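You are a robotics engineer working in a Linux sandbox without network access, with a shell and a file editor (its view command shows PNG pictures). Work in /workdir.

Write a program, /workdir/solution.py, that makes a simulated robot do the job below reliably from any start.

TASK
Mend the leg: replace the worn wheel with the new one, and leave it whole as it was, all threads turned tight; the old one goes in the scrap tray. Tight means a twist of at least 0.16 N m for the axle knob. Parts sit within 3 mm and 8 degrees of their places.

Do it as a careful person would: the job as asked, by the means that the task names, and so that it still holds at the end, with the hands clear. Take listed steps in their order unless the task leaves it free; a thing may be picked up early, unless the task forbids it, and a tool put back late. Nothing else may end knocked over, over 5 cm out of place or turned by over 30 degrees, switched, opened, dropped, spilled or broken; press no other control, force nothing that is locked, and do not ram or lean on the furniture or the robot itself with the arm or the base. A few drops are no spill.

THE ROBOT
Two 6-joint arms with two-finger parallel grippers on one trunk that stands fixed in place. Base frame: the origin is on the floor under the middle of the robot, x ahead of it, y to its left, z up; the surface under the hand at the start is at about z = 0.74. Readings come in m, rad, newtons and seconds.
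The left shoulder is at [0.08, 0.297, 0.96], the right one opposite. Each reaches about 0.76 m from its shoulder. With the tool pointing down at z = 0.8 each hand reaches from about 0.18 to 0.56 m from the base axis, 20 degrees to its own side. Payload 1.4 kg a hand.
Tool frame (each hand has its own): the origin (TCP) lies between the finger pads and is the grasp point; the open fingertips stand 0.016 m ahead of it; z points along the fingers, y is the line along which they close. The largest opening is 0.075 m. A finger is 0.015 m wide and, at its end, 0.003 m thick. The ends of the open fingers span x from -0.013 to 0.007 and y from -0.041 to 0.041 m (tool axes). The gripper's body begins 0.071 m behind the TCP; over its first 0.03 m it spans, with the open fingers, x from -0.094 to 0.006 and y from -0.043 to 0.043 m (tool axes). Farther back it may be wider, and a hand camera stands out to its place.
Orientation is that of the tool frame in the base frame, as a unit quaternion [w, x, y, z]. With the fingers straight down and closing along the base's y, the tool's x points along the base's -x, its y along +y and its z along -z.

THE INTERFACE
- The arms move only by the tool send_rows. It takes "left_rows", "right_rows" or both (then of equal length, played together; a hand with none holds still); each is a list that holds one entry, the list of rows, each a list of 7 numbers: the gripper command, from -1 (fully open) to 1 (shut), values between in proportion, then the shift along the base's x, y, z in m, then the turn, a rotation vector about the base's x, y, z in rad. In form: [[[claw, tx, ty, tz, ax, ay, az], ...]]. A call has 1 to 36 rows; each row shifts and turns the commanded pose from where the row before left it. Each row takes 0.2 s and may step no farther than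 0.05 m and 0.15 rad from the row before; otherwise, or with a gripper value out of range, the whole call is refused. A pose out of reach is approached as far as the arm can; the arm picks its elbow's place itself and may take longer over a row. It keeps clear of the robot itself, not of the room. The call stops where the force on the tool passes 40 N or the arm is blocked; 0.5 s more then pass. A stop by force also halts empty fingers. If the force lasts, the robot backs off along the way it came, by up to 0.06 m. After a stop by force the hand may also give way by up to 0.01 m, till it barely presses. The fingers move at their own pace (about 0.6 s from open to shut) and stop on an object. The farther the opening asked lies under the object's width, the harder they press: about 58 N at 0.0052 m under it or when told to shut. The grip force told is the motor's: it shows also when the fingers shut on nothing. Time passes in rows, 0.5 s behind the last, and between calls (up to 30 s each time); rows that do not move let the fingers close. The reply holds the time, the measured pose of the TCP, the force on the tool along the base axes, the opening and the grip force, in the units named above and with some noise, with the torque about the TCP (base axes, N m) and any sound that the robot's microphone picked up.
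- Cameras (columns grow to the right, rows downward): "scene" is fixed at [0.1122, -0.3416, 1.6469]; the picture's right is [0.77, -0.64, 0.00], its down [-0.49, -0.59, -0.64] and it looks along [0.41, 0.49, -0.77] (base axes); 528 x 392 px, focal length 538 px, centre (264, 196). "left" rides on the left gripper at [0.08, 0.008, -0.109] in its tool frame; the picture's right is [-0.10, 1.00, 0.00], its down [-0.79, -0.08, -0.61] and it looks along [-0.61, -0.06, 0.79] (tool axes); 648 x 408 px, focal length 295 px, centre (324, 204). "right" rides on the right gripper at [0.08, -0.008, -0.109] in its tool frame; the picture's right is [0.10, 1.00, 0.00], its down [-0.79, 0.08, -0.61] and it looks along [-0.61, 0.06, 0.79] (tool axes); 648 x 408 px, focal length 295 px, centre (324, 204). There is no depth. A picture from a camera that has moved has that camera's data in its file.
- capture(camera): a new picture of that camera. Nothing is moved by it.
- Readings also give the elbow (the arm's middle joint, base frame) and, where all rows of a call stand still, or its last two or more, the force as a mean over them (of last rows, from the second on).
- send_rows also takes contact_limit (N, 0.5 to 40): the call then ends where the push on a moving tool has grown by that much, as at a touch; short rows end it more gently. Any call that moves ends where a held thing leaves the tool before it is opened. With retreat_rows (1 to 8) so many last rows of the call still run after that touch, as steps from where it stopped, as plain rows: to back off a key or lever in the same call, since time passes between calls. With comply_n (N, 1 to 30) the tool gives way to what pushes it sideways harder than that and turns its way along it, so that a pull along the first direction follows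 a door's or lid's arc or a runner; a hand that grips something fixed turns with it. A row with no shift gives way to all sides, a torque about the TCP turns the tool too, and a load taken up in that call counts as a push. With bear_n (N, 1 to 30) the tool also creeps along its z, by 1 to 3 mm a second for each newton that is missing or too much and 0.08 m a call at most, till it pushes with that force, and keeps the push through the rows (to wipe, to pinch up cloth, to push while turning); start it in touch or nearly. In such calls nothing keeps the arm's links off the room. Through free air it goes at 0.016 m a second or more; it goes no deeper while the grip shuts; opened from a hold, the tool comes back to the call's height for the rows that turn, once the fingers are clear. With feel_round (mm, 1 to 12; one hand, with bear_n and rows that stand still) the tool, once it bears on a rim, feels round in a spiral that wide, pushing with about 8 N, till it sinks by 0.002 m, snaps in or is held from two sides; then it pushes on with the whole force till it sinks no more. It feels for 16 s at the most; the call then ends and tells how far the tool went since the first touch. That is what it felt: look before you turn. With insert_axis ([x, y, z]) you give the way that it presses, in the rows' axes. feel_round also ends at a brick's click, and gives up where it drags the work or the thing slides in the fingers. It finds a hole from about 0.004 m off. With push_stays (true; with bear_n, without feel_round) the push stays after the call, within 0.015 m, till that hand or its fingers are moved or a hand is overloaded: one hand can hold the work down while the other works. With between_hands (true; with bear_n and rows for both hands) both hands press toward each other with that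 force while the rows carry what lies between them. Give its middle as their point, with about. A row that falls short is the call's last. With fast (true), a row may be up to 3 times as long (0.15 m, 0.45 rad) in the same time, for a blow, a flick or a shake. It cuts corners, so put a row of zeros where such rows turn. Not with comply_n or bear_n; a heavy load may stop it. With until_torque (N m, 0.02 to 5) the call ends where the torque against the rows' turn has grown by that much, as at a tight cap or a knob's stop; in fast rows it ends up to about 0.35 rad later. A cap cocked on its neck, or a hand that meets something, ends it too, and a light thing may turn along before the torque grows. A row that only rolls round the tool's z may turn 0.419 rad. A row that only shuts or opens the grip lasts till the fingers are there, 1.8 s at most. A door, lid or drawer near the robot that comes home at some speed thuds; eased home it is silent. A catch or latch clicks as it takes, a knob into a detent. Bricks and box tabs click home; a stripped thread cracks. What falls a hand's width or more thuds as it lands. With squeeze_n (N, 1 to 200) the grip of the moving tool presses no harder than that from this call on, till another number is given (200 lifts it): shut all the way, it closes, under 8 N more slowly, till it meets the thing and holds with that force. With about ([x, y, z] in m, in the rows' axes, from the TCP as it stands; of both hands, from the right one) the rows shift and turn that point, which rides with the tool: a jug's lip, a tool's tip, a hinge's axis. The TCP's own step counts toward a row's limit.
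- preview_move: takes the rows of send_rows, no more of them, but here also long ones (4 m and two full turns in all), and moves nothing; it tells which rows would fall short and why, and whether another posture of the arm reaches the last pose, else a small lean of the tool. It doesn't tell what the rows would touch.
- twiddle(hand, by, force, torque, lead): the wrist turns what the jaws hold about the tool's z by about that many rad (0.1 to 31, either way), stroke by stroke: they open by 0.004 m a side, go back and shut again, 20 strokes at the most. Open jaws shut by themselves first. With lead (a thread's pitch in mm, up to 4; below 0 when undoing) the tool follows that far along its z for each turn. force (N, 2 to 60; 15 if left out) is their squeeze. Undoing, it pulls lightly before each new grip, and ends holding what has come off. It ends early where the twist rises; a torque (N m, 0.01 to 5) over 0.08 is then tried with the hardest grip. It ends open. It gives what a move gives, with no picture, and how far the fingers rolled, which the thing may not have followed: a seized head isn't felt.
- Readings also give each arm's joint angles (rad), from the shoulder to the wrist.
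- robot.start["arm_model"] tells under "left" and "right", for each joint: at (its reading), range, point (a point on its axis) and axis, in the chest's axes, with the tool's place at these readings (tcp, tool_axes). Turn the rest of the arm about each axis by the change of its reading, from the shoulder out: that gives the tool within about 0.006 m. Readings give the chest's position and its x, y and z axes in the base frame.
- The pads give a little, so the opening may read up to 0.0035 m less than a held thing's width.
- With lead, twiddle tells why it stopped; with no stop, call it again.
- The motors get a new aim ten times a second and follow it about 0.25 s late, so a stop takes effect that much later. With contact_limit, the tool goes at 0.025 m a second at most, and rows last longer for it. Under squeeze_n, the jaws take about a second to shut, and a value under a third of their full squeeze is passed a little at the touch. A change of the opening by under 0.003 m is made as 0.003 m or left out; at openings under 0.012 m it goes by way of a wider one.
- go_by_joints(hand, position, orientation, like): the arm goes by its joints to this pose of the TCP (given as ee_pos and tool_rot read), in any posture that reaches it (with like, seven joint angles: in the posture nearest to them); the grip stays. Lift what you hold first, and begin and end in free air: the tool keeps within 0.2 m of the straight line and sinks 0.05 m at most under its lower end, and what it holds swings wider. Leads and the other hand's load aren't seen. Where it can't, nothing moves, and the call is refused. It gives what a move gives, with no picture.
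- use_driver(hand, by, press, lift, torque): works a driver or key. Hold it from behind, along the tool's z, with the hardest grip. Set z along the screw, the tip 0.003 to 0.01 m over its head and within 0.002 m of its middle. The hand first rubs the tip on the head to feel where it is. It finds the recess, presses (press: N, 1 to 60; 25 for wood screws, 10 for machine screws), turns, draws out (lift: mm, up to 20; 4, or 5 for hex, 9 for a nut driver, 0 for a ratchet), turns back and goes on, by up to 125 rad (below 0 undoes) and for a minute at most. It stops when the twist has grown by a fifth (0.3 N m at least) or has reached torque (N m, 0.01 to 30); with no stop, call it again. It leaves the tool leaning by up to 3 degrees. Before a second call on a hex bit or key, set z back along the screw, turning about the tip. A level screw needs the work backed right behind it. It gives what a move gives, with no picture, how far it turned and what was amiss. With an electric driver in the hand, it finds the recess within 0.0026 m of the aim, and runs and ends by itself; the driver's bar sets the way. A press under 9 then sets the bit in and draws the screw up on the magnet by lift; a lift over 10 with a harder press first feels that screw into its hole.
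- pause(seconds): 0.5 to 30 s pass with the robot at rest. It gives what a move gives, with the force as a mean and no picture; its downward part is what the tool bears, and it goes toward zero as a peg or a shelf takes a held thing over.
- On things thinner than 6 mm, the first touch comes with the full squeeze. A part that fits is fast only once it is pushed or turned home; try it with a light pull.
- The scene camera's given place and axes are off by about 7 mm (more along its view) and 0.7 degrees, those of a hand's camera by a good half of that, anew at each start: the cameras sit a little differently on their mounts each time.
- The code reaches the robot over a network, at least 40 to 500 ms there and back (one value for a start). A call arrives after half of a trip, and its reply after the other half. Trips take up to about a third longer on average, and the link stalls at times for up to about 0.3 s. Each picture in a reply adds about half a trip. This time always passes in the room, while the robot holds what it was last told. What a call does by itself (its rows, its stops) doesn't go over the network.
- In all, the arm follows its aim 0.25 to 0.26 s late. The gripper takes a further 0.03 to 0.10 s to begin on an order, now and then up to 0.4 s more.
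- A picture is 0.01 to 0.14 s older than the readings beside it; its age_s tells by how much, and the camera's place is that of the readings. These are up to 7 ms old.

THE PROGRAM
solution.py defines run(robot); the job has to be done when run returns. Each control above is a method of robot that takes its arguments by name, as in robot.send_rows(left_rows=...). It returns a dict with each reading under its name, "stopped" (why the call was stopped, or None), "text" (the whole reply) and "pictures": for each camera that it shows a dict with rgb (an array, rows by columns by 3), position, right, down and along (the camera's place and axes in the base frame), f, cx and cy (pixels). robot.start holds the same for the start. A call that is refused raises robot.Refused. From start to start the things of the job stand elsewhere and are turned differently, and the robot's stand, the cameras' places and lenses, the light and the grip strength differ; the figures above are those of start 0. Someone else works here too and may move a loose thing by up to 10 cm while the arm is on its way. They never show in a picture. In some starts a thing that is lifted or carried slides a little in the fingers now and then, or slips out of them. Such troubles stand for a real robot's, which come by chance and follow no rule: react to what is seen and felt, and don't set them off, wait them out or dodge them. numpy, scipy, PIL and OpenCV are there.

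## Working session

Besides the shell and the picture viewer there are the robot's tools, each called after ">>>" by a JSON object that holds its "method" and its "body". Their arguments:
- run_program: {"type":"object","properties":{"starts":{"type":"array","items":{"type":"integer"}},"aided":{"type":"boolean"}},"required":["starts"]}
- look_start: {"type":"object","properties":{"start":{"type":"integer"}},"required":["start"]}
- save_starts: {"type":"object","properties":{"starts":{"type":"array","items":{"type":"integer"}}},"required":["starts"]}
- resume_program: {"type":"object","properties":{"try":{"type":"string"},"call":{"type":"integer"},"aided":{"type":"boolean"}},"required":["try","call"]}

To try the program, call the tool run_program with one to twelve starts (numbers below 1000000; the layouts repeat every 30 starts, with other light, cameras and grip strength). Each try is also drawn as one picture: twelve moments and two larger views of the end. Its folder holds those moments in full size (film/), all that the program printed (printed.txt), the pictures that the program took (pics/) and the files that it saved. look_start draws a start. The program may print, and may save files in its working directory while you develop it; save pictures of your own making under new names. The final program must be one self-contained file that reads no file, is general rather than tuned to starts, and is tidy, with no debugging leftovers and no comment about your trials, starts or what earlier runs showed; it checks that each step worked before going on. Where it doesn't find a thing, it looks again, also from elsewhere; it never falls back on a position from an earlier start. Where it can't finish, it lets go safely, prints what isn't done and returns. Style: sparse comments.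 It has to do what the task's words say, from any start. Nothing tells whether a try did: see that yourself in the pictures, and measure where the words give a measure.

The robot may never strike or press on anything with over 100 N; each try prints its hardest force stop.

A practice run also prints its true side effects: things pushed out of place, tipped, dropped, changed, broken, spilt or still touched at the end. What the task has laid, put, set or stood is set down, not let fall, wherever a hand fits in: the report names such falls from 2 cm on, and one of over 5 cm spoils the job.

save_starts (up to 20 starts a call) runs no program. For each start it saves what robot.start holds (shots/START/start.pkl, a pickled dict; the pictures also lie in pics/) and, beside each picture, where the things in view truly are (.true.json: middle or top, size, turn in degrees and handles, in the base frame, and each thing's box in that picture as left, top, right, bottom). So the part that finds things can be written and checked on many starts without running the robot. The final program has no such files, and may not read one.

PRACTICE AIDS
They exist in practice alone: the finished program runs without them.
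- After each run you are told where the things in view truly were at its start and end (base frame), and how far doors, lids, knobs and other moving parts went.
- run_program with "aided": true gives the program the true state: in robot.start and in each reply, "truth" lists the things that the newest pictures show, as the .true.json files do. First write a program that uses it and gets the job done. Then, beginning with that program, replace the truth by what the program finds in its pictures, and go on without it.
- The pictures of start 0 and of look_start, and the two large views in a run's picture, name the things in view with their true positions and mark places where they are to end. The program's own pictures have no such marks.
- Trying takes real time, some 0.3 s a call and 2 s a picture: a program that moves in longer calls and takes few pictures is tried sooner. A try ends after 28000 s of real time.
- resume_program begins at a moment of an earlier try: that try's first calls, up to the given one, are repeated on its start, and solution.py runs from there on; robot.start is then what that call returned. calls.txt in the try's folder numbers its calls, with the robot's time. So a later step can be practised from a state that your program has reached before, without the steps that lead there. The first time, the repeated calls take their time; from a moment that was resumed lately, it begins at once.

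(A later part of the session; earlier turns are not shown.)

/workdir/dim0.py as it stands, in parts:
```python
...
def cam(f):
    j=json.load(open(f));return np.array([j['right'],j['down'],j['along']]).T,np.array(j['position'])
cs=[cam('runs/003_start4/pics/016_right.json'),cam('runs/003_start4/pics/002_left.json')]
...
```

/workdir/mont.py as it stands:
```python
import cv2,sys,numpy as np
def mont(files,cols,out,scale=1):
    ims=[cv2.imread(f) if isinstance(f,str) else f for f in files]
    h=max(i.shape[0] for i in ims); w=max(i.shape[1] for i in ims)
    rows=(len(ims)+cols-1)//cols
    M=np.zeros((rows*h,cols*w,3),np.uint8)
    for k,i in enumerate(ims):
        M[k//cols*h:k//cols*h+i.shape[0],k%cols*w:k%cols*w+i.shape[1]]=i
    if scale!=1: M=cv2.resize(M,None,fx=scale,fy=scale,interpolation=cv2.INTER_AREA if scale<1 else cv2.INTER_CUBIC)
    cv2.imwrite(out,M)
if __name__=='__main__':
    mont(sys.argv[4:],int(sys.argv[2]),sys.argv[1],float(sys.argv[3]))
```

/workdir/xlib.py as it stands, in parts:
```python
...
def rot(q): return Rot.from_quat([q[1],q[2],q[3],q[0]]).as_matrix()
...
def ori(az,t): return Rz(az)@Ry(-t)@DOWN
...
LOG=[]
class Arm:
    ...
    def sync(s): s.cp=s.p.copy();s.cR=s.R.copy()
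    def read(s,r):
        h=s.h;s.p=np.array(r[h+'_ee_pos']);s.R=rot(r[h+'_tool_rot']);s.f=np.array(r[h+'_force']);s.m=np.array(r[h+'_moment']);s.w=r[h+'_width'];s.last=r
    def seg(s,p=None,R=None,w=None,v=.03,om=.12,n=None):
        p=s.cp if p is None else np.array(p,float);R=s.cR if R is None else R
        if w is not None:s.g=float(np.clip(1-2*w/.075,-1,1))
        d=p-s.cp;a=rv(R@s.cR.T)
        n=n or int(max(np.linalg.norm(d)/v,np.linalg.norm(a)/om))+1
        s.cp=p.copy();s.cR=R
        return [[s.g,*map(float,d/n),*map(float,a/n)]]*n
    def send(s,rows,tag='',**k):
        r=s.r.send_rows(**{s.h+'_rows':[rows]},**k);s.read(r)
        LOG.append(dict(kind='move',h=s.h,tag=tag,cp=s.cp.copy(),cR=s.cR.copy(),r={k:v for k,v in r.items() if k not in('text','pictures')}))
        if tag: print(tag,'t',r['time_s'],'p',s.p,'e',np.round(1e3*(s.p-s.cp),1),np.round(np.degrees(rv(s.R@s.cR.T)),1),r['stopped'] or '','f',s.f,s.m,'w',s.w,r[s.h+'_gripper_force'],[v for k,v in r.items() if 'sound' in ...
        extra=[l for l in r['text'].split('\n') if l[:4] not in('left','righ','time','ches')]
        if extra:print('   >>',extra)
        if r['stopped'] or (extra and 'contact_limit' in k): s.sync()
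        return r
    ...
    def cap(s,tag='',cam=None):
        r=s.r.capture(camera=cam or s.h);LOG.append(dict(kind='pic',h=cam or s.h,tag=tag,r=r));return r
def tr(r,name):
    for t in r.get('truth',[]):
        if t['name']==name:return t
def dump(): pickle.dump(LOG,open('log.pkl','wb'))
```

```bash
cd /workdir; cat > vis0.py <<'E'
import numpy as np, cv2
from scipy.spatial import ConvexHull
from scipy.spatial.transform import Rotation as Rot

def pose(R=np.eye(3), p=(0, 0, 0)):
    T = np.eye(4); T[:3, :3] = R; T[:3, 3] = p
    return T
def inv(T): return pose(T[:3, :3].T, -T[:3, :3].T @ T[:3, 3])
def apply(T, P): return np.asarray(P) @ T[:3, :3].T + T[:3, 3]
def expo(x): return pose(Rot.from_rotvec(x[:3]).as_matrix(), x[3:])
def loga(T): return np.r_[Rot.from_matrix(T[:3, :3]).as_rotvec(), T[:3, 3]]
def Rz(a): return Rot.from_euler('z', a, degrees=True).as_matrix()
def Ry(a): return Rot.from_euler('y', a, degrees=True).as_matrix()
def adj(T):
    A = np.zeros((6, 6)); A[:3, :3] = A[3:, 3:] = T[:3, :3]
    A[3:, :3] = np.cross(T[:3, 3], T[:3, :3].T).T
    return A
def spread(deg, mm): return np.diag(np.r_[np.radians(deg) * np.ones(3), 1e-3 * np.array(mm) * np.ones(3)] ** 2)

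class Shape:
    def __init__(s):
        s.P = np.zeros((0, 3)); s.D = np.zeros((0, 3)); s.cones = []; s.hulls = []; s.tag = []
    def curve(s, P, D, tag=''):
        s.P = np.r_[s.P, P]; s.D = np.r_[s.D, D / np.linalg.norm(D, axis=1)[:, None]]; s.tag += [tag] * len(P)
    def line(s, a, b, n, tag=''):
        a, b = np.array(a, float), np.array(b, float)
        s.curve(a + np.outer((np.arange(n) + .5) / n, b - a), np.tile(b - a, (n, 1)), tag)
    def circle(s, r, z, n, T=np.eye(4), tag=''):
        a = np.arange(n) * 2 * np.pi / n
        s.curve(apply(T, np.c_[r * np.cos(a), r * np.sin(a), z + 0 * a]), np.c_[-np.sin(a), np.cos(a), 0 * a] @ T[:3, :3].T, tag)
    def solid(s, P):
        E = np.unique(np.round(ConvexHull(P).equations, 6), axis=0); c = np.mean(P, 0)
        s.hulls.append((E, c, np.linalg.norm(P - c, axis=1).max()))
    def box(s, x, y, z, T=np.eye(4)):
        s.solid(apply(T, [(a, b, c) for a in x for b in y for c in z]))
    def lathe(s, prof, T=np.eye(4), n=6, tag=''):
        a = np.arange(16) * np.pi / 8
        s.solid(apply(T, [(r * np.cos(t), r * np.sin(t), z) for r, z in prof for t in a]))
        if n: s.cones += [(p, q, T, n, tag) for p, q in zip(prof, prof[1:])]
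    def add(s, o, T=np.eye(4)):
        s.P = np.r_[s.P, apply(T, o.P)]; s.D = np.r_[s.D, o.D @ T[:3, :3].T]; s.tag += o.tag
        s.cones += [(p, q, T @ F, n, t) for p, q, F, n, t in o.cones]
        s.hulls += [(E @ inv(T), apply(T, c), r) for E, c, r in o.hulls]
        return s
    def edges(s, eye):
        P, D, tag = [s.P], [s.D], list(s.tag)
        for (r0, z0), (r1, z1), T, n, t in s.cones:
            e = apply(inv(T), eye); k = (r1 - r0) / (z1 - z0)
            c = (r0 + k * (e[2] - z0)) / np.hypot(e[0], e[1]); u = (np.arange(n) + .5) / n
            for side in (-1, 1):
                a = np.arctan2(e[1], e[0]) + side * np.arccos(np.clip(c, -1, 1)); d = np.array([np.cos(a), np.sin(a), 0])
                Q = np.outer(r0 + u * (r1 - r0), d) + np.outer(z0 + u * (z1 - z0), [0, 0, 1])
                P.append(apply(T, Q) if abs(c) < 1 else np.full((n, 3), np.nan))
                D.append(np.tile(T[:3, :3] @ (k * d + [0, 0, 1]) / np.hypot(k, 1), (n, 1))); tag += [t] * n
        return np.concatenate(P), np.concatenate(D), np.array(tag)
    def hides(s, eye, P, grow=-2e-4):
        hid = np.zeros(len(P), bool); d = P - eye; L = np.linalg.norm(d, axis=1); d = d / L[:, None]
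        for E, c, r in s.hulls:
            t = d @ (c - eye)
            i = np.flatnonzero(~hid & ((c - eye) @ (c - eye) - t * t < (r + .004) ** 2) & (t - r < L))
            if not len(i): continue
            den = d[i] @ E[:, :3].T + 1e-12; t = (grow - E[:, 3] - E[:, :3] @ eye) / den
            t0 = np.where(den < 0, t, 0).max(1); t1 = np.where(den > 0, t, 9).min(1)
            hid[i] = t0 < np.minimum(t1, L[i] - 3e-4)
        return hid

class View:
    def __init__(s, pic):
        s.rgb = np.asarray(pic['rgb']); s.f = pic['f']; s.c = np.array([pic['cx'], pic['cy']]) - .5
        s.T = pose(Rot.from_matrix(np.array([pic['right'], pic['down'], pic['along']]).T).as_matrix(), pic['position'])
        g = cv2.GaussianBlur(np.log(s.rgb.astype(np.float32) + 25), (0, 0), .7)
        s.gx = cv2.Sobel(g, -1, 1, 0, scale=1 / 8); s.gy = cv2.Sobel(g, -1, 0, 1, scale=1 / 8)
        s.size = np.array(s.rgb.shape[1::-1])
    def project(s, Q): return s.f * Q[..., :2] / np.maximum(Q[..., 2:], 1e-3) + s.c
    def seen(s, shape, T, blockers=()):
        eye = inv(T)[:3, 3]; P, D, tag = shape.edges(eye)
        uv = s.project(apply(T, np.nan_to_num(P, nan=1e3)))
        i = np.flatnonzero(((uv > 3) & (uv < s.size - 4)).all(1) & np.isfinite(P[:, 0]))
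        i = i[~shape.hides(eye, P[i])]
        for o, F in blockers:
            i = i[~o.hides(inv(F)[:3, 3], apply(inv(F) @ T, P[i]), .0015)]
        return P[i], D[i], i, tag[i]
    def trace(s, T, P, D):
        uv = s.project(apply(T, P)); t = s.project(apply(T, P + 1e-4 * D)) - uv
        t /= np.linalg.norm(t, axis=1)[:, None] + 1e-12
        return uv, np.c_[-t[:, 1], t[:, 0]]
    def search(s, uv, n, reach):
        k = np.arange(-reach - 1, reach + 1.01, .5)
        m = (uv[:, None] + k[:, None] * n[:, None]).astype(np.float32)
        gx, gy = (cv2.remap(g, m, None, cv2.INTER_CUBIC) for g in (s.gx, s.gy))
        nx, ny = n[:, 0, None, None], n[:, 1, None, None]
        g = np.linalg.norm(gx * nx + gy * ny, axis=2); along = np.linalg.norm(gy * nx - gx * ny, axis=2)
        a, b, c = g[:, :-2], g[:, 1:-1], g[:, 2:]
        w = ((b > a) & (b >= c) & (along[:, 1:-1] < .6 * b)) * b * b / (b * b + .07 ** 2)
        off = k[1:-1] + .25 * (a - c) / np.minimum(a + c - 2 * b, -1e-9)
        j = np.argmax(w * np.exp(-.5 * np.minimum(off / (.6 * reach), 9) ** 2), 1); i = np.arange(len(j))
        return np.where(w[i, j] > 0, off[i, j], 0), w[i, j]
    def jac(s, T, P, n):
        Q = apply(T, P); g = np.c_[n, -(n * Q[:, :2]).sum(1) / Q[:, 2]] * (s.f / Q[:, 2:]) @ T[:3, :3]
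        return np.c_[np.cross(P, g), g]
    def fit(s, shape, T0, C0, blockers=(), T=None, reaches=(6, 4, 3, 2, 2, 1.5)):
        T = T0 if T is None else T; I0 = np.linalg.inv(C0); H = I0; score = 0; n_in = 0
        for it, reach in enumerate(reaches):
            if it % 2 == 0: P, D, _, _ = s.seen(shape, T, blockers)
            if len(P) < 8: return T, C0, 0, 0
            uv, n = s.trace(T, P, D); off, w = s.search(uv, n, reach); tgt = (uv * n).sum(1) + off
            for _ in range(3):
                r = tgt - (s.project(apply(T, P)) * n).sum(1); J = s.jac(T, P, n)
                u = w / (1 + (r / (.3 * reach)) ** 2) ** 2 / (1.0 * max(reach / 2, 1)) ** 2
                H = J.T @ (J * u[:, None]) + I0
                T = T @ expo(np.linalg.solve(H, J.T @ (u * r) - I0 @ loga(inv(T0) @ T)))
        q = w * np.exp(-.5 * (r / .6) ** 2)
        return T, np.linalg.inv(H), q.mean(), q.sum()
    def nearness(s):
        if not hasattr(s, 'near'):
            xx, yy, xy = (s.gx ** 2).sum(2), (s.gy ** 2).sum(2), (s.gx * s.gy).sum(2)
            a = .5 * np.arctan2(2 * xy, xx - yy); m = np.sqrt(xx + yy)
            e = cv2.Canny((2e3 * m * np.cos(a)).astype(np.int16), (2e3 * m * np.sin(a)).astype(np.int16), 70, 140, L2gradient=True) > 0
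            s.near = np.array([np.exp(-.5 * (np.minimum(cv2.distanceTransform((~(e & (np.cos(2 * (a - k * np.pi / 12)) > .8))).astype(np.uint8), cv2.DIST_L2, 3), 20) / 2) ** 2) for k in range(12)])
        return s.near
    def find(s, shape, T0, C0, blockers=(), tries=5, rng=np.random.default_rng(0)):
        near = s.nearness(); P, D, _, _ = s.seen(shape, T0, blockers)
        if len(P) < 8: return T0, C0, 0, 0
        k = rng.permutation(len(P))[:250]; P, D = P[k], D[k]; mid = P.mean(0)[None]
        J = np.r_[s.jac(T0, mid, np.array([[1., 0]])), s.jac(T0, mid, np.array([[0., 1]]))]
        S = J @ C0 @ J.T; K = C0 @ J.T @ np.linalg.inv(S); Cr = C0 - K @ J @ C0
        lim = np.minimum(3 * np.sqrt(np.diag(S)) + 2, 70)
        sh = np.stack(np.meshgrid(*[np.arange(-(l // 2), l // 2 + 1) * 2 for l in lim]), -1).reshape(-1, 2).astype(int)
        out = []
        for x in np.r_[np.zeros((1, 6)), rng.multivariate_normal(np.zeros(6), Cr, 24, check_valid='ignore')]:
            uv, n = s.trace(T0 @ expo(x), P, D); b = np.round(np.arctan2(n[:, 1], n[:, 0]) * 12 / np.pi).astype(int) % 12
            q = np.clip(np.round(uv).astype(int) + sh[:, None], 0, s.size - 1)
            sc = near[b, q[..., 1], q[..., 0]].mean(1); j = sc.argmax()
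            out.append((sc[j], T0 @ expo(x + K @ sh[j])))
        out.sort(key=lambda o: -o[0])
        return max((s.fit(shape, T0, C0, blockers, T) for _, T in out[:tries]), key=lambda o: o[3] * o[2])

def draw(v, items, box=None, k=3, g=.7):
    im = cv2.resize(((v.rgb[:, :, ::-1] / 255.) ** g * 255).astype(np.uint8), None, fx=k, fy=k, interpolation=cv2.INTER_CUBIC)
    for shape, T, bl in items:
        P, D, _, _ = v.seen(shape, T, bl)
        if not len(P): continue
        uv, n = v.trace(T, P, D); off, w = v.search(uv, n, 1.5)
        for p, o, ww in zip(uv, off, w):
            cv2.circle(im, tuple(np.round(((p + .5) * k - .5) * 16).astype(int)), 20, (0, 255, 0) if ww > .3 and abs(o) < .7 else (255, 0, 255), -1, cv2.LINE_AA, 4)
    if box: im = im[box[1] * k:box[3] * k, box[0] * k:box[2] * k]
    return im
E
cat > mod0.py <<'E'
from vis0 import *
DIM=dict(ph=.010,px0=-.185,px1=.065,tz=.029,tr=.0125,tx0=-.2,tx1=.025,c1=-.105,c2=-.165,cw=.008,cy=.028,cz=.047,by=.02,bz=.0505,br=.005,
 hr=.017,ri=.044,ro=.0505,rz=.013,sw=.0025,sz=.009,t1r=.057,t1z=.012,t2r=.0625,t2z=.006,br0=.005,wz=.077,
 vr=.020,vz=.010,vt=.015,vh=.015,vb=.0045,kr=.0157,ka=.0009,kz=.005,kh=.019,kc=.010,ar=.004,az=.126)
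def leg(d):
    s=Shape();x0,x1,h=d['px0'],d['px1'],d['ph']
    s.box((x0,x1),(-.05,.05),(0,h))
    for z,t in((h,'ptop'),(0,'pbot')):
        for y in(-.05,.05): s.line((x0,y,z),(x1,y,z),50,t)
        for x in(x0,x1): s.line((x,-.05,z),(x,.05,z),24,t)
    F=pose(Ry(90),(0,0,d['tz']));s.lathe([(d['tr'],d['tx0']),(d['tr'],d['tx1'])],F,50,'tube');s.circle(d['tr'],d['tx0'],16,F,'tend')
    for c in(d['c1'],d['c2']):
        w,y,z=d['cw'],d['cy'],d['cz'];s.box((c-w,c+w),(-y,y),(h,z))
        for k in(-1,1):
            s.line((c+k*w,-y+.003,z),(c+k*w,y-.003,z),10,'ctop');s.line((c-w+.003,k*y,z),(c+w-.003,k*y,z),3,'ctop')
            s.circle(d['br'],d['bz'],10,pose(p=(c,k*d['by'],0)),'bolt')
    return s
def axle(d):
    s=Shape();s.lathe([(d['ar'],.04),(d['ar'],d['az']-.001)],n=40,tag='axle');s.circle(d['ar']-.0005,d['az'],12,tag='atop');return s
def wheel(d,spokes=True,bore=True):
    s=Shape();s.lathe([(d['hr'],-.02),(d['hr'],.02)],n=10,tag='hub');s.circle(d['hr'],.02,40,tag='hubtop');s.circle(d['hr'],-.02,40,tag='hubbot')
    if bore:s.circle(d['br0'],.02,12,tag='bore')
    prof=[(d['ri'],d['rz']),(d['ro'],d['rz']),(d['t1r'],d['t1z']),(d['t2r'],d['t2z'])]
    for k,(r,z) in enumerate(prof):
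        s.circle(r,z,72,tag=['ri','ro','t1','t2'][k])
        if k!=1:s.circle(r,-z,72,tag=['ri','ro','t1','t2'][k]+'b')
    s.cones.append(((d['t2r'],-d['t2z']),(d['t2r'],d['t2z']),np.eye(4),3,'tyre'))
    for k in range(18):
        s.solid(np.array([(r*f*np.cos(a),r*f*np.sin(a),z*u) for (r,z),f in zip(prof,(1.016,1,1,1)) for u in(-1,1) for a in np.radians([20*k-1,20*k+21])]))
    for k in range(6 if spokes else 0):
        F=pose(Rz(60*k));w,z=d['sw'],d['sz'];s.box((0,d['ri']),(-w,w),(-z,z),F)
        for u in(-1,1):
            for zz,t in((z,'stop'),(-z,'sbot')):s.line(*apply(F,[(d['hr']+.002,u*w,zz),(d['ri']-.002,u*w,zz)]),6,t)
    return s
def cover(d,bore=True):
    s=Shape();s.lathe([(d['vr'],0),(d['vr'],d['vz']),(d['vt'],d['vh'])],n=4,tag='cside')
    s.circle(d['vr'],0,48,tag='cbot');s.circle(d['vr'],d['vz'],48,tag='cmid');s.circle(d['vt'],d['vh'],40,tag='cvtop')
    if bore:s.circle(d['vb'],d['vh'],14,tag='cbore')
    return s
def knob(d):
    s=Shape();a=np.arange(60)*np.pi/30;r=d['kr']+d['ka']*np.cos(6*a);dr=-6*d['ka']*np.sin(6*a)
    for z,t in((d['kz'],'kbot'),(d['kh'],'ktop')):
        s.curve(np.c_[r*np.cos(a),r*np.sin(a),z+0*a],np.c_[dr*np.cos(a)-r*np.sin(a),dr*np.sin(a)+r*np.cos(a),0*a],t)
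    s.solid(np.array([(r[k]*np.cos(a[k]),r[k]*np.sin(a[k]),z) for k in range(0,60,10) for z in(d['kz'],d['kh'])]))
    s.lathe([(d['kc'],0),(d['kc'],d['kz'])],n=2,tag='kcol');s.circle(d['kc'],0,24,tag='kcolb');s.circle(.0039,d['kh'],12,tag='khole')
    return s
def stack(d,parts='wck',wa=0,ka=0):
    s=leg(d)
    if 'w' in parts:s.add(wheel(d,wa is not None,False),pose(Rz(wa or 0),(0,0,d['wz'])))
    if 'c' in parts:s.add(cover(d,False),pose(p=(0,0,d['wz']+.02)))
    if 'k' in parts:s.add(knob(d),pose(Rz(ka),(0,0,d['wz']+.02+d['vh'])))
    else:s.add(axle(d))
    return s
def gripper(w):
    s=Shape()
    for k in(-1,1):
        s.solid(np.array([(x,k*(w/2+y),z) for x,y,z in[(.007,0,.016),(-.003,0,.016),(.007,.003,.016),(-.003,.003,.016),(.007,0,-.06),(.007,.026,-.06),(-.06,0,-.06),(-.06,.026,-.06)]]))
    s.box((-.094,.008),(-.065,.065),(-.11,-.058));s.box((-.08,-.01),(-.035,.035),(-.25,-.1))
    return s
E
cat > t1.py <<'E'
from mod0 import *
import pickle,time
from mont import mont
from xlib import rot
L=pickle.load(open('runs/003_start4/log.pkl','rb'));o=[]
for i,h,sh,T in((6,'right',stack(DIM),pose(Rz(-111),(.406,-.054,.74))),(13,'right',stack(DIM),pose(Rz(-111),(.406,-.054,.74))),(1,'left',wheel(DIM),pose(Rz(-104),(.511,.272,.76))),(3,'left',wheel(DIM),pose(Rz(-104),(.511,.272,.76)))):
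    r=L[i];v=View(r['pictures'][h]);tool=pose(rot(r[h+'_tool_rot']),r[h+'_ee_pos']);G=inv(v.T)@tool
    A=adj(inv(T)@tool);C=A@spread(3,6)@A.T;t=time.time();bl=[(gripper(r[h+'_width']),G)]
    F,C,sc,n=v.find(sh,inv(v.T)@T,C,bl);print(sc,n,time.time()-t)
    o.append(draw(v,[(sh,F,bl)],(200,0,520,230)))
mont(o,2,'v/a.png')
E
python3 t1.py
```

```text
Traceback (most recent call last):
  File "/workdir/t1.py", line 7, in <module>
    r=L[i];v=View(r['pictures'][h]);tool=pose(rot(r[h+'_tool_rot']),r[h+'_ee_pos']);G=inv(v.T)@tool
                                                  ~^^^^^^^^^^^^^^^
KeyError: 'right_tool_rot'
```

View /workdir/v/a.png

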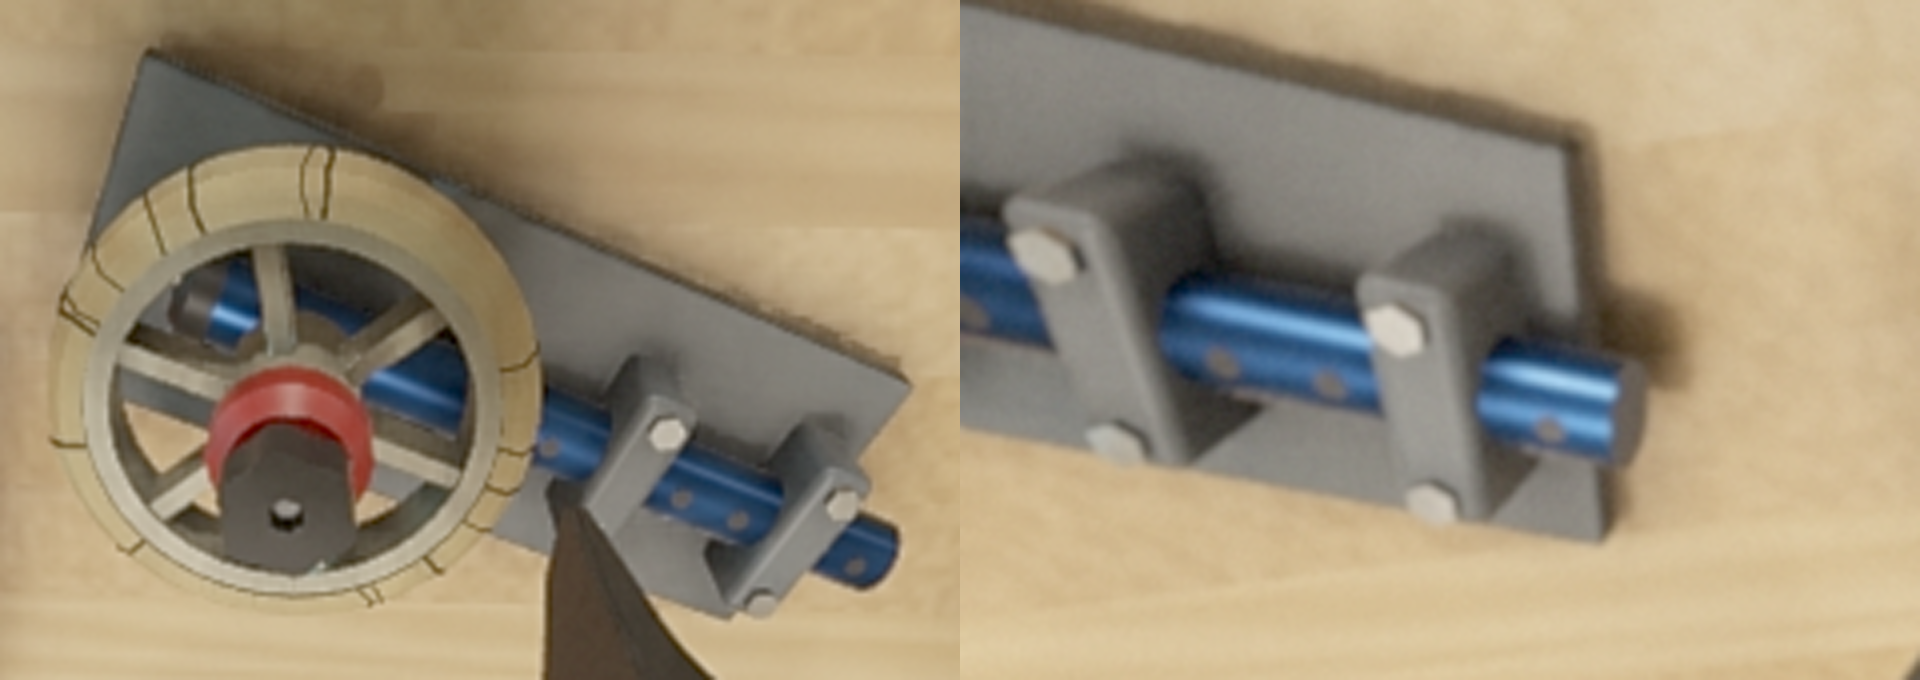

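```bash
cd /workdir
cat >> mod0.py <<'E'
def mount(h):
    k=1 if h=='left' else -1
    z=np.array([-.609,-.059*k,.791]);x=np.array([-.097*k,.995,0]);z/=np.linalg.norm(z);x-=z*(x@z);x/=np.linalg.norm(x)
    return pose(np.array([x,np.cross(z,x),z]).T,(.0801,.0078*k,-.1096))
E
sed -i "s/tool=pose(rot(r\[h+'_tool_rot'\]),r\[h+'_ee_pos'\])/tool=v.T@inv(mount(h))/; s/gripper(r\[h+'_width'\])/gripper(.075)/" t1.py; python3 t1.py
```

```text
0.38385800661621533 339.71433585535055 0.3592052459716797
0.2844145885640913 210.46679553742754 0.3609147071838379
0.43034665724666143 217.75540856681067 0.29466700553894043
0.37809087410441433 128.92898806960528 0.258991003036499
```

View /workdir/v/a.png

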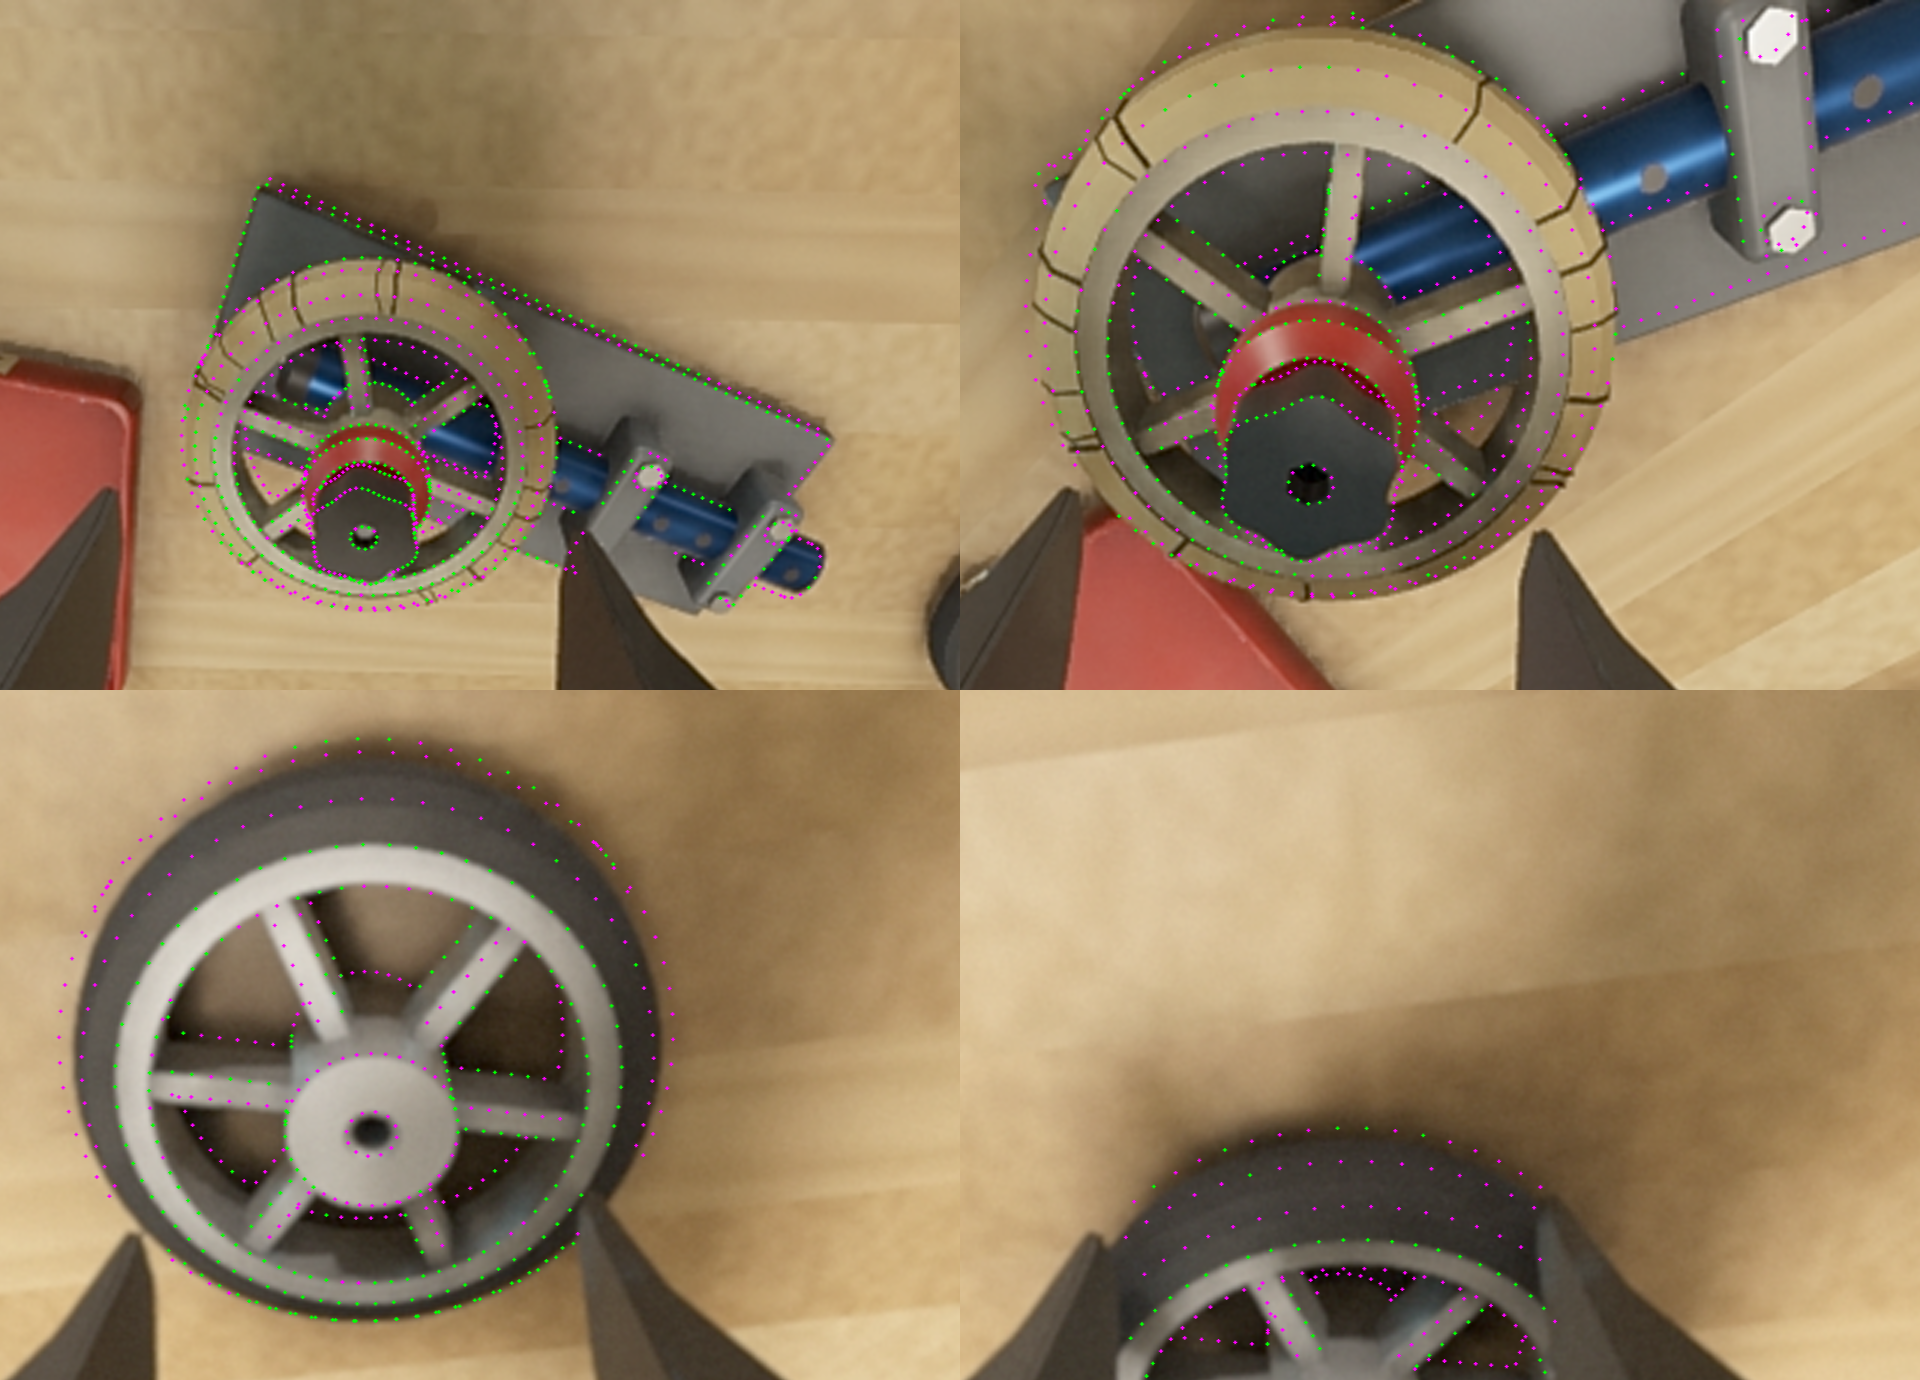

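```bash
cd /workdir; cat > x1.py <<'E'
def run(robot):
    try: main(robot)
    finally: dump()
def main(robot):
    L=Arm(robot,'left');A=Arm(robot,'right');rng=np.random.default_rng(1)
    k=np.array(tr(robot.start,'axle knob')['centre']);w=np.array(tr(robot.start,'new wheel')['centre'])
    LOG.append(dict(kind='start',r=dict(robot.start),tag=''))
    def go(H,p,R,tag,w=None):
        H.send(H.seg(p,R,w)+H.seg(n=1))
        if np.linalg.norm(H.p-H.cp)>.007: H.sync()
        H.cap(tag)
    L.go([.28,.33,.98],ori(0,5));A.go([.28,-.33,.98],ori(0,5))
    for H,sy in((A,-.3),(L,.3)):
        az=np.degrees(np.arctan2(k[1]-sy,k[0]-.06));d=np.hypot(k[1]-sy,k[0]-.06);t0=max(5,(d-.44)*240)
        u=Rz(az)[:,0]
        for back,z,da,dt in[(.12,.98,0,0),(.10,.93,-15,10),(.03,.92,0,0),(0,.9,0,0),(0,.9,30,8),(0,.9,60,12),(0,.9,30,8),(0,.9,0,8),(0,.9,-30,8),(0,.9,-60,12),(0,.9,-30,8),(0,.9,0,8),(0,.9,0,20),(0,.9,0,8),(.12,.90,0,25),(.16,.86,10,35)]:
            go(H,np.r_[(k-back*u)[:2],z],ori(az+da,min(t0+dt,55)),'leg')
        H.go([.28,sy*1.1,.98],ori(0,5));H.cap('home')
        for ww in(.05,.03,.0): H.go(w=ww,n=4);H.cap('fing')
        H.go(w=.075,n=3)
    az=np.degrees(np.arctan2(w[1]-.3,w[0]-.06))
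    for back,z,da,t in[(0,.88,0,10),(0,.82,0,10),(0,.81,30,20),(0,.81,0,35),(.05,.82,-30,30)]:
        go(L,np.r_[w[0]-back,w[1],z],ori(az+da,t),'wheel')
E
cat xlib.py x1.py > solution.py
```

```text
(no output)
```

>>> {"method": "run_program", "body": {"starts": [0,1,3,6,9,12], "aided": true}}

```text
start 0: the program ran to its end; ended at 113 s after 94 calls; force stops 0; side effects: none; picture: runs/009_start0/film.png
truly, at the start (base frame, m): clamped rollator leg middle [0.492, 0.121, 0.803], turned -100.0 degrees; new wheel middle [0.565, 0.387, 0.76], turned -115.0 degrees; hub cover middle [0.48, 0.055, 0.844], turned -100.0 degrees; axle knob middle [0.48, 0.055, 0.862], turned -100.0 degrees; worn wheel middle [0.48, 0.055, 0.817], turned -100.0 degrees; leg scrap top [0.561, -0.167, 0.744], turned -83.0 degrees; scrap tray middle [0.561, -0.167, 0.754], turned -83.0 degrees
truly, at the end (base frame, m): clamped rollator leg middle [0.492, 0.121, 0.803], turned -100.0 degrees; new wheel middle [0.565, 0.387, 0.76], turned -115.0 degrees; hub cover middle [0.48, 0.055, 0.844], turned -100.0 degrees; axle knob middle [0.48, 0.055, 0.862], turned -100.0 degrees; worn wheel middle [0.48, 0.055, 0.817], turned -100.0 degrees; leg scrap top [0.561, -0.167, 0.744], turned -83.0 degrees; rollator leg leaflet middle [0.79, 0.12, 0.873], turned -85.0 degrees; scrap tray middle [0.561, -0.167, 0.754], turned -83.0 degrees

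start 1: the program ran to its end; ended at 92 s after 94 calls; force stops 0; side effects: none; picture: runs/009_start1/film.png
truly, at the start (base frame, m): clamped rollator leg middle [0.429, 0.032, 0.803], turned -67.0 degrees; new wheel middle [0.546, 0.288, 0.76], turned -104.0 degrees; hub cover middle [0.456, -0.03, 0.844], turned -67.0 degrees; axle knob middle [0.456, -0.03, 0.862], turned -67.0 degrees; worn wheel middle [0.456, -0.03, 0.817], turned -67.0 degrees; leg scrap top [0.552, -0.233, 0.744], turned -99.0 degrees
truly, at the end (base frame, m): clamped rollator leg middle [0.429, 0.032, 0.803], turned -67.0 degrees; axle spacer middle [0.456, -0.03, 0.791], turned -67.0 degrees; new wheel middle [0.546, 0.288, 0.76], turned -104.0 degrees; hub cover middle [0.456, -0.03, 0.844], turned -67.0 degrees; axle knob middle [0.456, -0.03, 0.862], turned -67.0 degrees; worn wheel middle [0.456, -0.03, 0.817], turned -67.0 degrees; leg scrap top [0.552, -0.233, 0.744], turned -99.0 degrees; scrap tray middle [0.552, -0.233, 0.754], turned -99.0 degrees; rollator leg leaflet middle [0.805, -0.003, 0.873], turned -100.0 degrees

start 3: the program ran to its end; ended at 129 s after 94 calls; force stops 0; side effects: none; picture: runs/009_start3/film.png
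truly, at the start (base frame, m): clamped rollator leg middle [0.359, 0.038, 0.803], turned -37.0 degrees; new wheel middle [0.495, 0.274, 0.76], turned -96.0 degrees; hub cover middle [0.413, -0.003, 0.844], turned -37.0 degrees; axle knob middle [0.413, -0.003, 0.862], turned -37.0 degrees; worn wheel middle [0.413, -0.003, 0.817], turned -37.0 degrees; leg scrap top [0.473, -0.227, 0.744], turned -116.0 degrees; scrap tray middle [0.473, -0.227, 0.754], turned -116.0 degrees
truly, at the end (base frame, m): clamped rollator leg middle [0.359, 0.038, 0.803], turned -37.0 degrees; axle spacer middle [0.413, -0.003, 0.791], turned -37.0 degrees; new wheel middle [0.495, 0.274, 0.76], turned -96.0 degrees; hub cover middle [0.413, -0.003, 0.844], turned -37.0 degrees; axle knob middle [0.413, -0.003, 0.862], turned -37.0 degrees; worn wheel middle [0.413, -0.003, 0.817], turned -37.0 degrees; leg scrap top [0.473, -0.227, 0.744], turned -116.0 degrees; scrap tray middle [0.473, -0.227, 0.754], turned -116.0 degrees; rollator leg leaflet middle [0.77, 0.004, 0.873], turned -107.0 degrees

start 6: the program ran to its end; ended at 85 s after 94 calls; force stops 0; side effects: none; picture: runs/009_start6/film.png
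truly, at the start (base frame, m): clamped rollator leg middle [0.346, -0.003, 0.803], turned -48.0 degrees; new wheel middle [0.406, 0.263, 0.76], turned -94.0 degrees; hub cover middle [0.392, -0.053, 0.844], turned -48.0 degrees; axle knob middle [0.392, -0.053, 0.862], turned -48.0 degrees; worn wheel middle [0.392, -0.053, 0.817], turned -48.0 degrees; leg scrap top [0.452, -0.257, 0.744], turned -99.0 degrees; scrap tray middle [0.452, -0.257, 0.754], turned -99.0 degrees
truly, at the end (base frame, m): clamped rollator leg middle [0.346, -0.003, 0.803], turned -48.0 degrees; axle spacer middle [0.392, -0.053, 0.791], turned -48.0 degrees; new wheel middle [0.406, 0.263, 0.76], turned -94.0 degrees; hub cover middle [0.392, -0.053, 0.844], turned -48.0 degrees; axle knob middle [0.392, -0.053, 0.862], turned -48.0 degrees; worn wheel middle [0.392, -0.053, 0.817], turned -48.0 degrees; leg scrap top [0.452, -0.257, 0.744], turned -99.0 degrees; scrap tray middle [0.452, -0.257, 0.754], turned -99.0 degrees; rollator leg leaflet middle [0.701, -0.001, 0.873], turned -86.0 degrees

start 9: the program ran to its end; ended at 104 s after 94 calls; force stops 0; side effects: none; picture: runs/009_start9/film.png
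truly, at the start (base frame, m): clamped rollator leg middle [0.405, -0.097, 0.803], turned -69.0 degrees; new wheel middle [0.495, 0.189, 0.76], turned -109.0 degrees; hub cover middle [0.429, -0.16, 0.844], turned -69.0 degrees; axle knob middle [0.429, -0.16, 0.862], turned -69.0 degrees; worn wheel middle [0.429, -0.16, 0.817], turned -69.0 degrees; leg scrap top [0.487, -0.364, 0.744], turned -102.0 degrees; scrap tray middle [0.487, -0.364, 0.754], turned -102.0 degrees
truly, at the end (base frame, m): clamped rollator leg middle [0.405, -0.097, 0.803], turned -69.0 degrees; axle spacer middle [0.429, -0.16, 0.791], turned -67.0 degrees; new wheel middle [0.495, 0.189, 0.76], turned -109.0 degrees; hub cover middle [0.429, -0.16, 0.844], turned -67.0 degrees; axle knob middle [0.429, -0.16, 0.862], turned -69.0 degrees; worn wheel middle [0.429, -0.16, 0.817], turned -67.0 degrees; leg scrap top [0.487, -0.364, 0.744], turned -102.0 degrees; scrap tray middle [0.487, -0.364, 0.754], turned -102.0 degrees; rollator leg leaflet middle [0.746, -0.127, 0.873], turned -78.0 degrees

start 12: the program ran to its end; ended at 89 s after 94 calls; force stops 0; side effects: none; picture: runs/009_start12/film.png
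truly, at the start (base frame, m): clamped rollator leg middle [0.516, 0.083, 0.803], turned -89.0 degrees; new wheel middle [0.475, 0.323, 0.76], turned -98.0 degrees; hub cover middle [0.517, 0.015, 0.844], turned -89.0 degrees; axle knob middle [0.517, 0.015, 0.862], turned -89.0 degrees; worn wheel middle [0.517, 0.015, 0.817], turned -89.0 degrees; leg scrap top [0.511, -0.21, 0.744], turned -91.0 degrees; scrap tray middle [0.511, -0.21, 0.754], turned -91.0 degrees
truly, at the end (base frame, m): clamped rollator leg middle [0.516, 0.083, 0.803], turned -89.0 degrees; axle spacer middle [0.517, 0.015, 0.791], turned -89.0 degrees; new wheel middle [0.559, 0.306, 0.76], turned -96.0 degrees; hub cover middle [0.517, 0.015, 0.844], turned -89.0 degrees; axle knob middle [0.517, 0.015, 0.862], turned -89.0 degrees; worn wheel middle [0.517, 0.015, 0.817], turned -89.0 degrees; leg scrap top [0.511, -0.21, 0.744], turned -91.0 degrees; scrap tray middle [0.511, -0.21, 0.754], turned -91.0 degrees; rollator leg leaflet middle [0.747, 0.046, 0.873], turned -83.0 degrees
```

```bash
cd /workdir
cat > ba.py <<'E'
from mod0 import *
import pickle,time,sys,os
from mont import mont
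def load(run,tags):
    L=pickle.load(open(run+'/log.pkl','rb'));out=[];tru={}
    for x in L:
        for t in x['r'].get('truth',[]):tru[t['name']]=t
        if x['kind']=='move':mv=x
        if x['kind']=='pic' and x['tag'] in tags:
            h=x['h'];pic=x['r']['pictures'][h]
            if x['tag']=='wheel':t=tru['new wheel'];T=pose(Rz(t['yaw']),t['centre'])
            else:T=pose(Rz(tru['clamped rollator leg']['yaw']),[*tru['axle knob']['centre'][:2],.74])
            out.append(dict(h=h,pic=pic,W=T,tag=x['tag'],mv=mv,run=run))
    return out
def shapes(d): return {'leg':stack(d),'wheel':wheel(d)}
def init(o,S):
    v=View(o['pic']);h=o['h'];G=inv(mount(h));tool=v.T@G;A=adj(inv(o['W'])@tool);o['C']=A@spread(3,6)@A.T;o['T0']=inv(v.T)@o['W']
    o['bl']=[(gripper(.075),G)];o['T'],o['Cp'],o['sc'],o['n']=v.find(S[o['tag']],o['T0'],o['C'],o['bl']);o['tool']=tool
    return v
if __name__=='__main__':
    d=dict(DIM);d.update(ro=.0525,ri=.046,hr=.0175,t1r=.058,t1z=.0115,rz=.012,br0=.0042)
    if os.path.exists('dim.pkl'):d=pickle.load(open('dim.pkl','rb'))
    O=sum([load(f'runs/009_start{s}',['leg'])[s%3::3]+load(f'runs/009_start{s}',['wheel']) for s in(0,1,3,6)],[])
    free=[k for k in d if k not in('wz','kh','ar','az','vb','kc','tx1')]
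    for it,reach in enumerate((4,3,3,2,2,2,1.5,1.5)):
        S=shapes(d);Sd=[shapes({**d,k:d[k]+1e-5}) for k in free];H=np.eye(len(free))/.002**2;g=np.zeros(len(free))
        for o in O:
            if it in(0,3):v=init(o,S)
            else:v=View(o['pic']);o['T'],_,o['sc'],o['n']=v.fit(S[o['tag']],o['T0'],o['C'],o['bl'],o['T'],(3,2,2))
            T=o['T'];P,D,i,tag=v.seen(S[o['tag']],T,o['bl']);uv,n=v.trace(T,P,D);off,w=v.search(uv,n,reach);J=v.jac(T,P,n);eye=inv(T)[:3,3]
            B=np.nan_to_num(np.array([(J[:,3:]*(s[o['tag']].edges(eye)[0][i]-P)).sum(1)/1e-5 for s in Sd]).T)
            u=w/(1+(off/(.4*reach))**2)**2;Hi=np.linalg.inv(J.T@(J*u[:,None])+np.linalg.inv(o['C']));X=B.T@(J*u[:,None])
            H+=B.T@(B*u[:,None])-X@Hi@X.T;g+=B.T@(u*off)-X@Hi@(J.T@(u*off))
        for k,x in zip(free,np.linalg.solve(H,g)*1.5):d[k]+=x
        print(it,np.mean([o['sc'] for o in O]))
    print({k:round(1e3*float(x),2) for k,x in d.items()});pickle.dump(d,open('dim.pkl','wb'))
    S=shapes(d);q={}
    for o in O:
        v=View(o['pic']);P,D,i,tag=v.seen(S[o['tag']],o['T'],o['bl']);uv,n=v.trace(o['T'],P,D);off,w=v.search(uv,n,2)
        for t,a,b in zip(tag,off,w):q.setdefault((o['tag'][0],str(t)),[]).append(b*np.exp(-.5*(a/.6)**2))
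    print({k[0]+':'+k[1]:round(float(np.mean(x)),2) for k,x in q.items()})
    mont([draw(View(o['pic']),[(S[o['tag']],o['T'],o['bl'])],(200,0,520,230)) for o in(O[1],O[17],O[28],O[20])],2,'v/a.png')
E
time python3 ba.py
```

```text
0 0.45940969509095775
1 0.5617643109068439
2 0.5992197514241215
3 0.6334663057651988
4 0.639168905978257
5 0.6430758628007134
6 0.645842269935993
7 0.6463215309601186
{'ph': 13.42, 'px0': -186.31, 'px1': 65.32, 'tz': 29.44, 'tr': 12.63, 'tx0': -201.73, 'tx1': 25.0, 'c1': -106.11, 'c2': -166.71, 'cw': 8.36, 'cy': 27.75, 'cz': 45.87, 'by': 20.18, 'bz': 51.53, 'br': 4.68, 'hr': 17.35, 'ri': 46.17, 'ro': 51.99, 'rz': 10.88, 'sw': 3.06, 'sz': 7.47, 't1r': 58.49, 't1z': 11.85, 't2r': 62.03, 't2z': 7.8, 'br0': 4.63, 'wz': 77.0, 'vr': 20.05, 'vz': 9.89, 'vt': 15.25, 'vh': 15.57, 'vb': 4.5, 'kr': 15.35, 'ka': 1.04, 'kz': 5.82, 'kh': 19.0, 'kc': 10.0, 'ar': 4.0, 'az': 126.0}
{'l:ptop': 0.76, 'l:pbot': 0.36, 'l:tend': 0.73, 'l:ctop': 0.49, 'l:bolt': 0.67, 'l:hubbot': 0.6, 'l:ri': 0.84, 'l:rib': 0.74, 'l:t1': 0.34, 'l:t1b': 0.45, 'l:t2': 0.57, 'l:t2b': 0.47, 'l:stop': 0.73, 'l:sbot': 0.7, 'l:cbot': 0.75, 'l:cmid': 0.63, 'l:cvtop': 0.72, 'l:kbot': 0.67, 'l:ktop': 0.72, 'l:kcolb': 0.36, 'l:khole': 0.73, 'l:tube': 0.45, 'l:hub': 0.53, 'l:tyre': 0.29, 'l:cside': 0.58, 'l:ro': 0.48, 'l:hubtop': 0.81, 'l:kcol': 0.13, 'w:hubtop': 0.77, 'w:hubbot': 0.49, 'w:bore': 0.22, 'w:ri': 0.9, 'w:rib': 0.61, 'w:ro': 0.46, 'w:t1': 0.54, 'w:t2': 0.67, 'w:t2b': 0.49, 'w:stop': 0.82, 'w:sbot': 0.69, 'w:hub': 0.71, 'w:tyre': 0.14, 'w:t1b': 0.19}
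real	1m5.331s
user	1m4.316s
sys	0m0.595s
```

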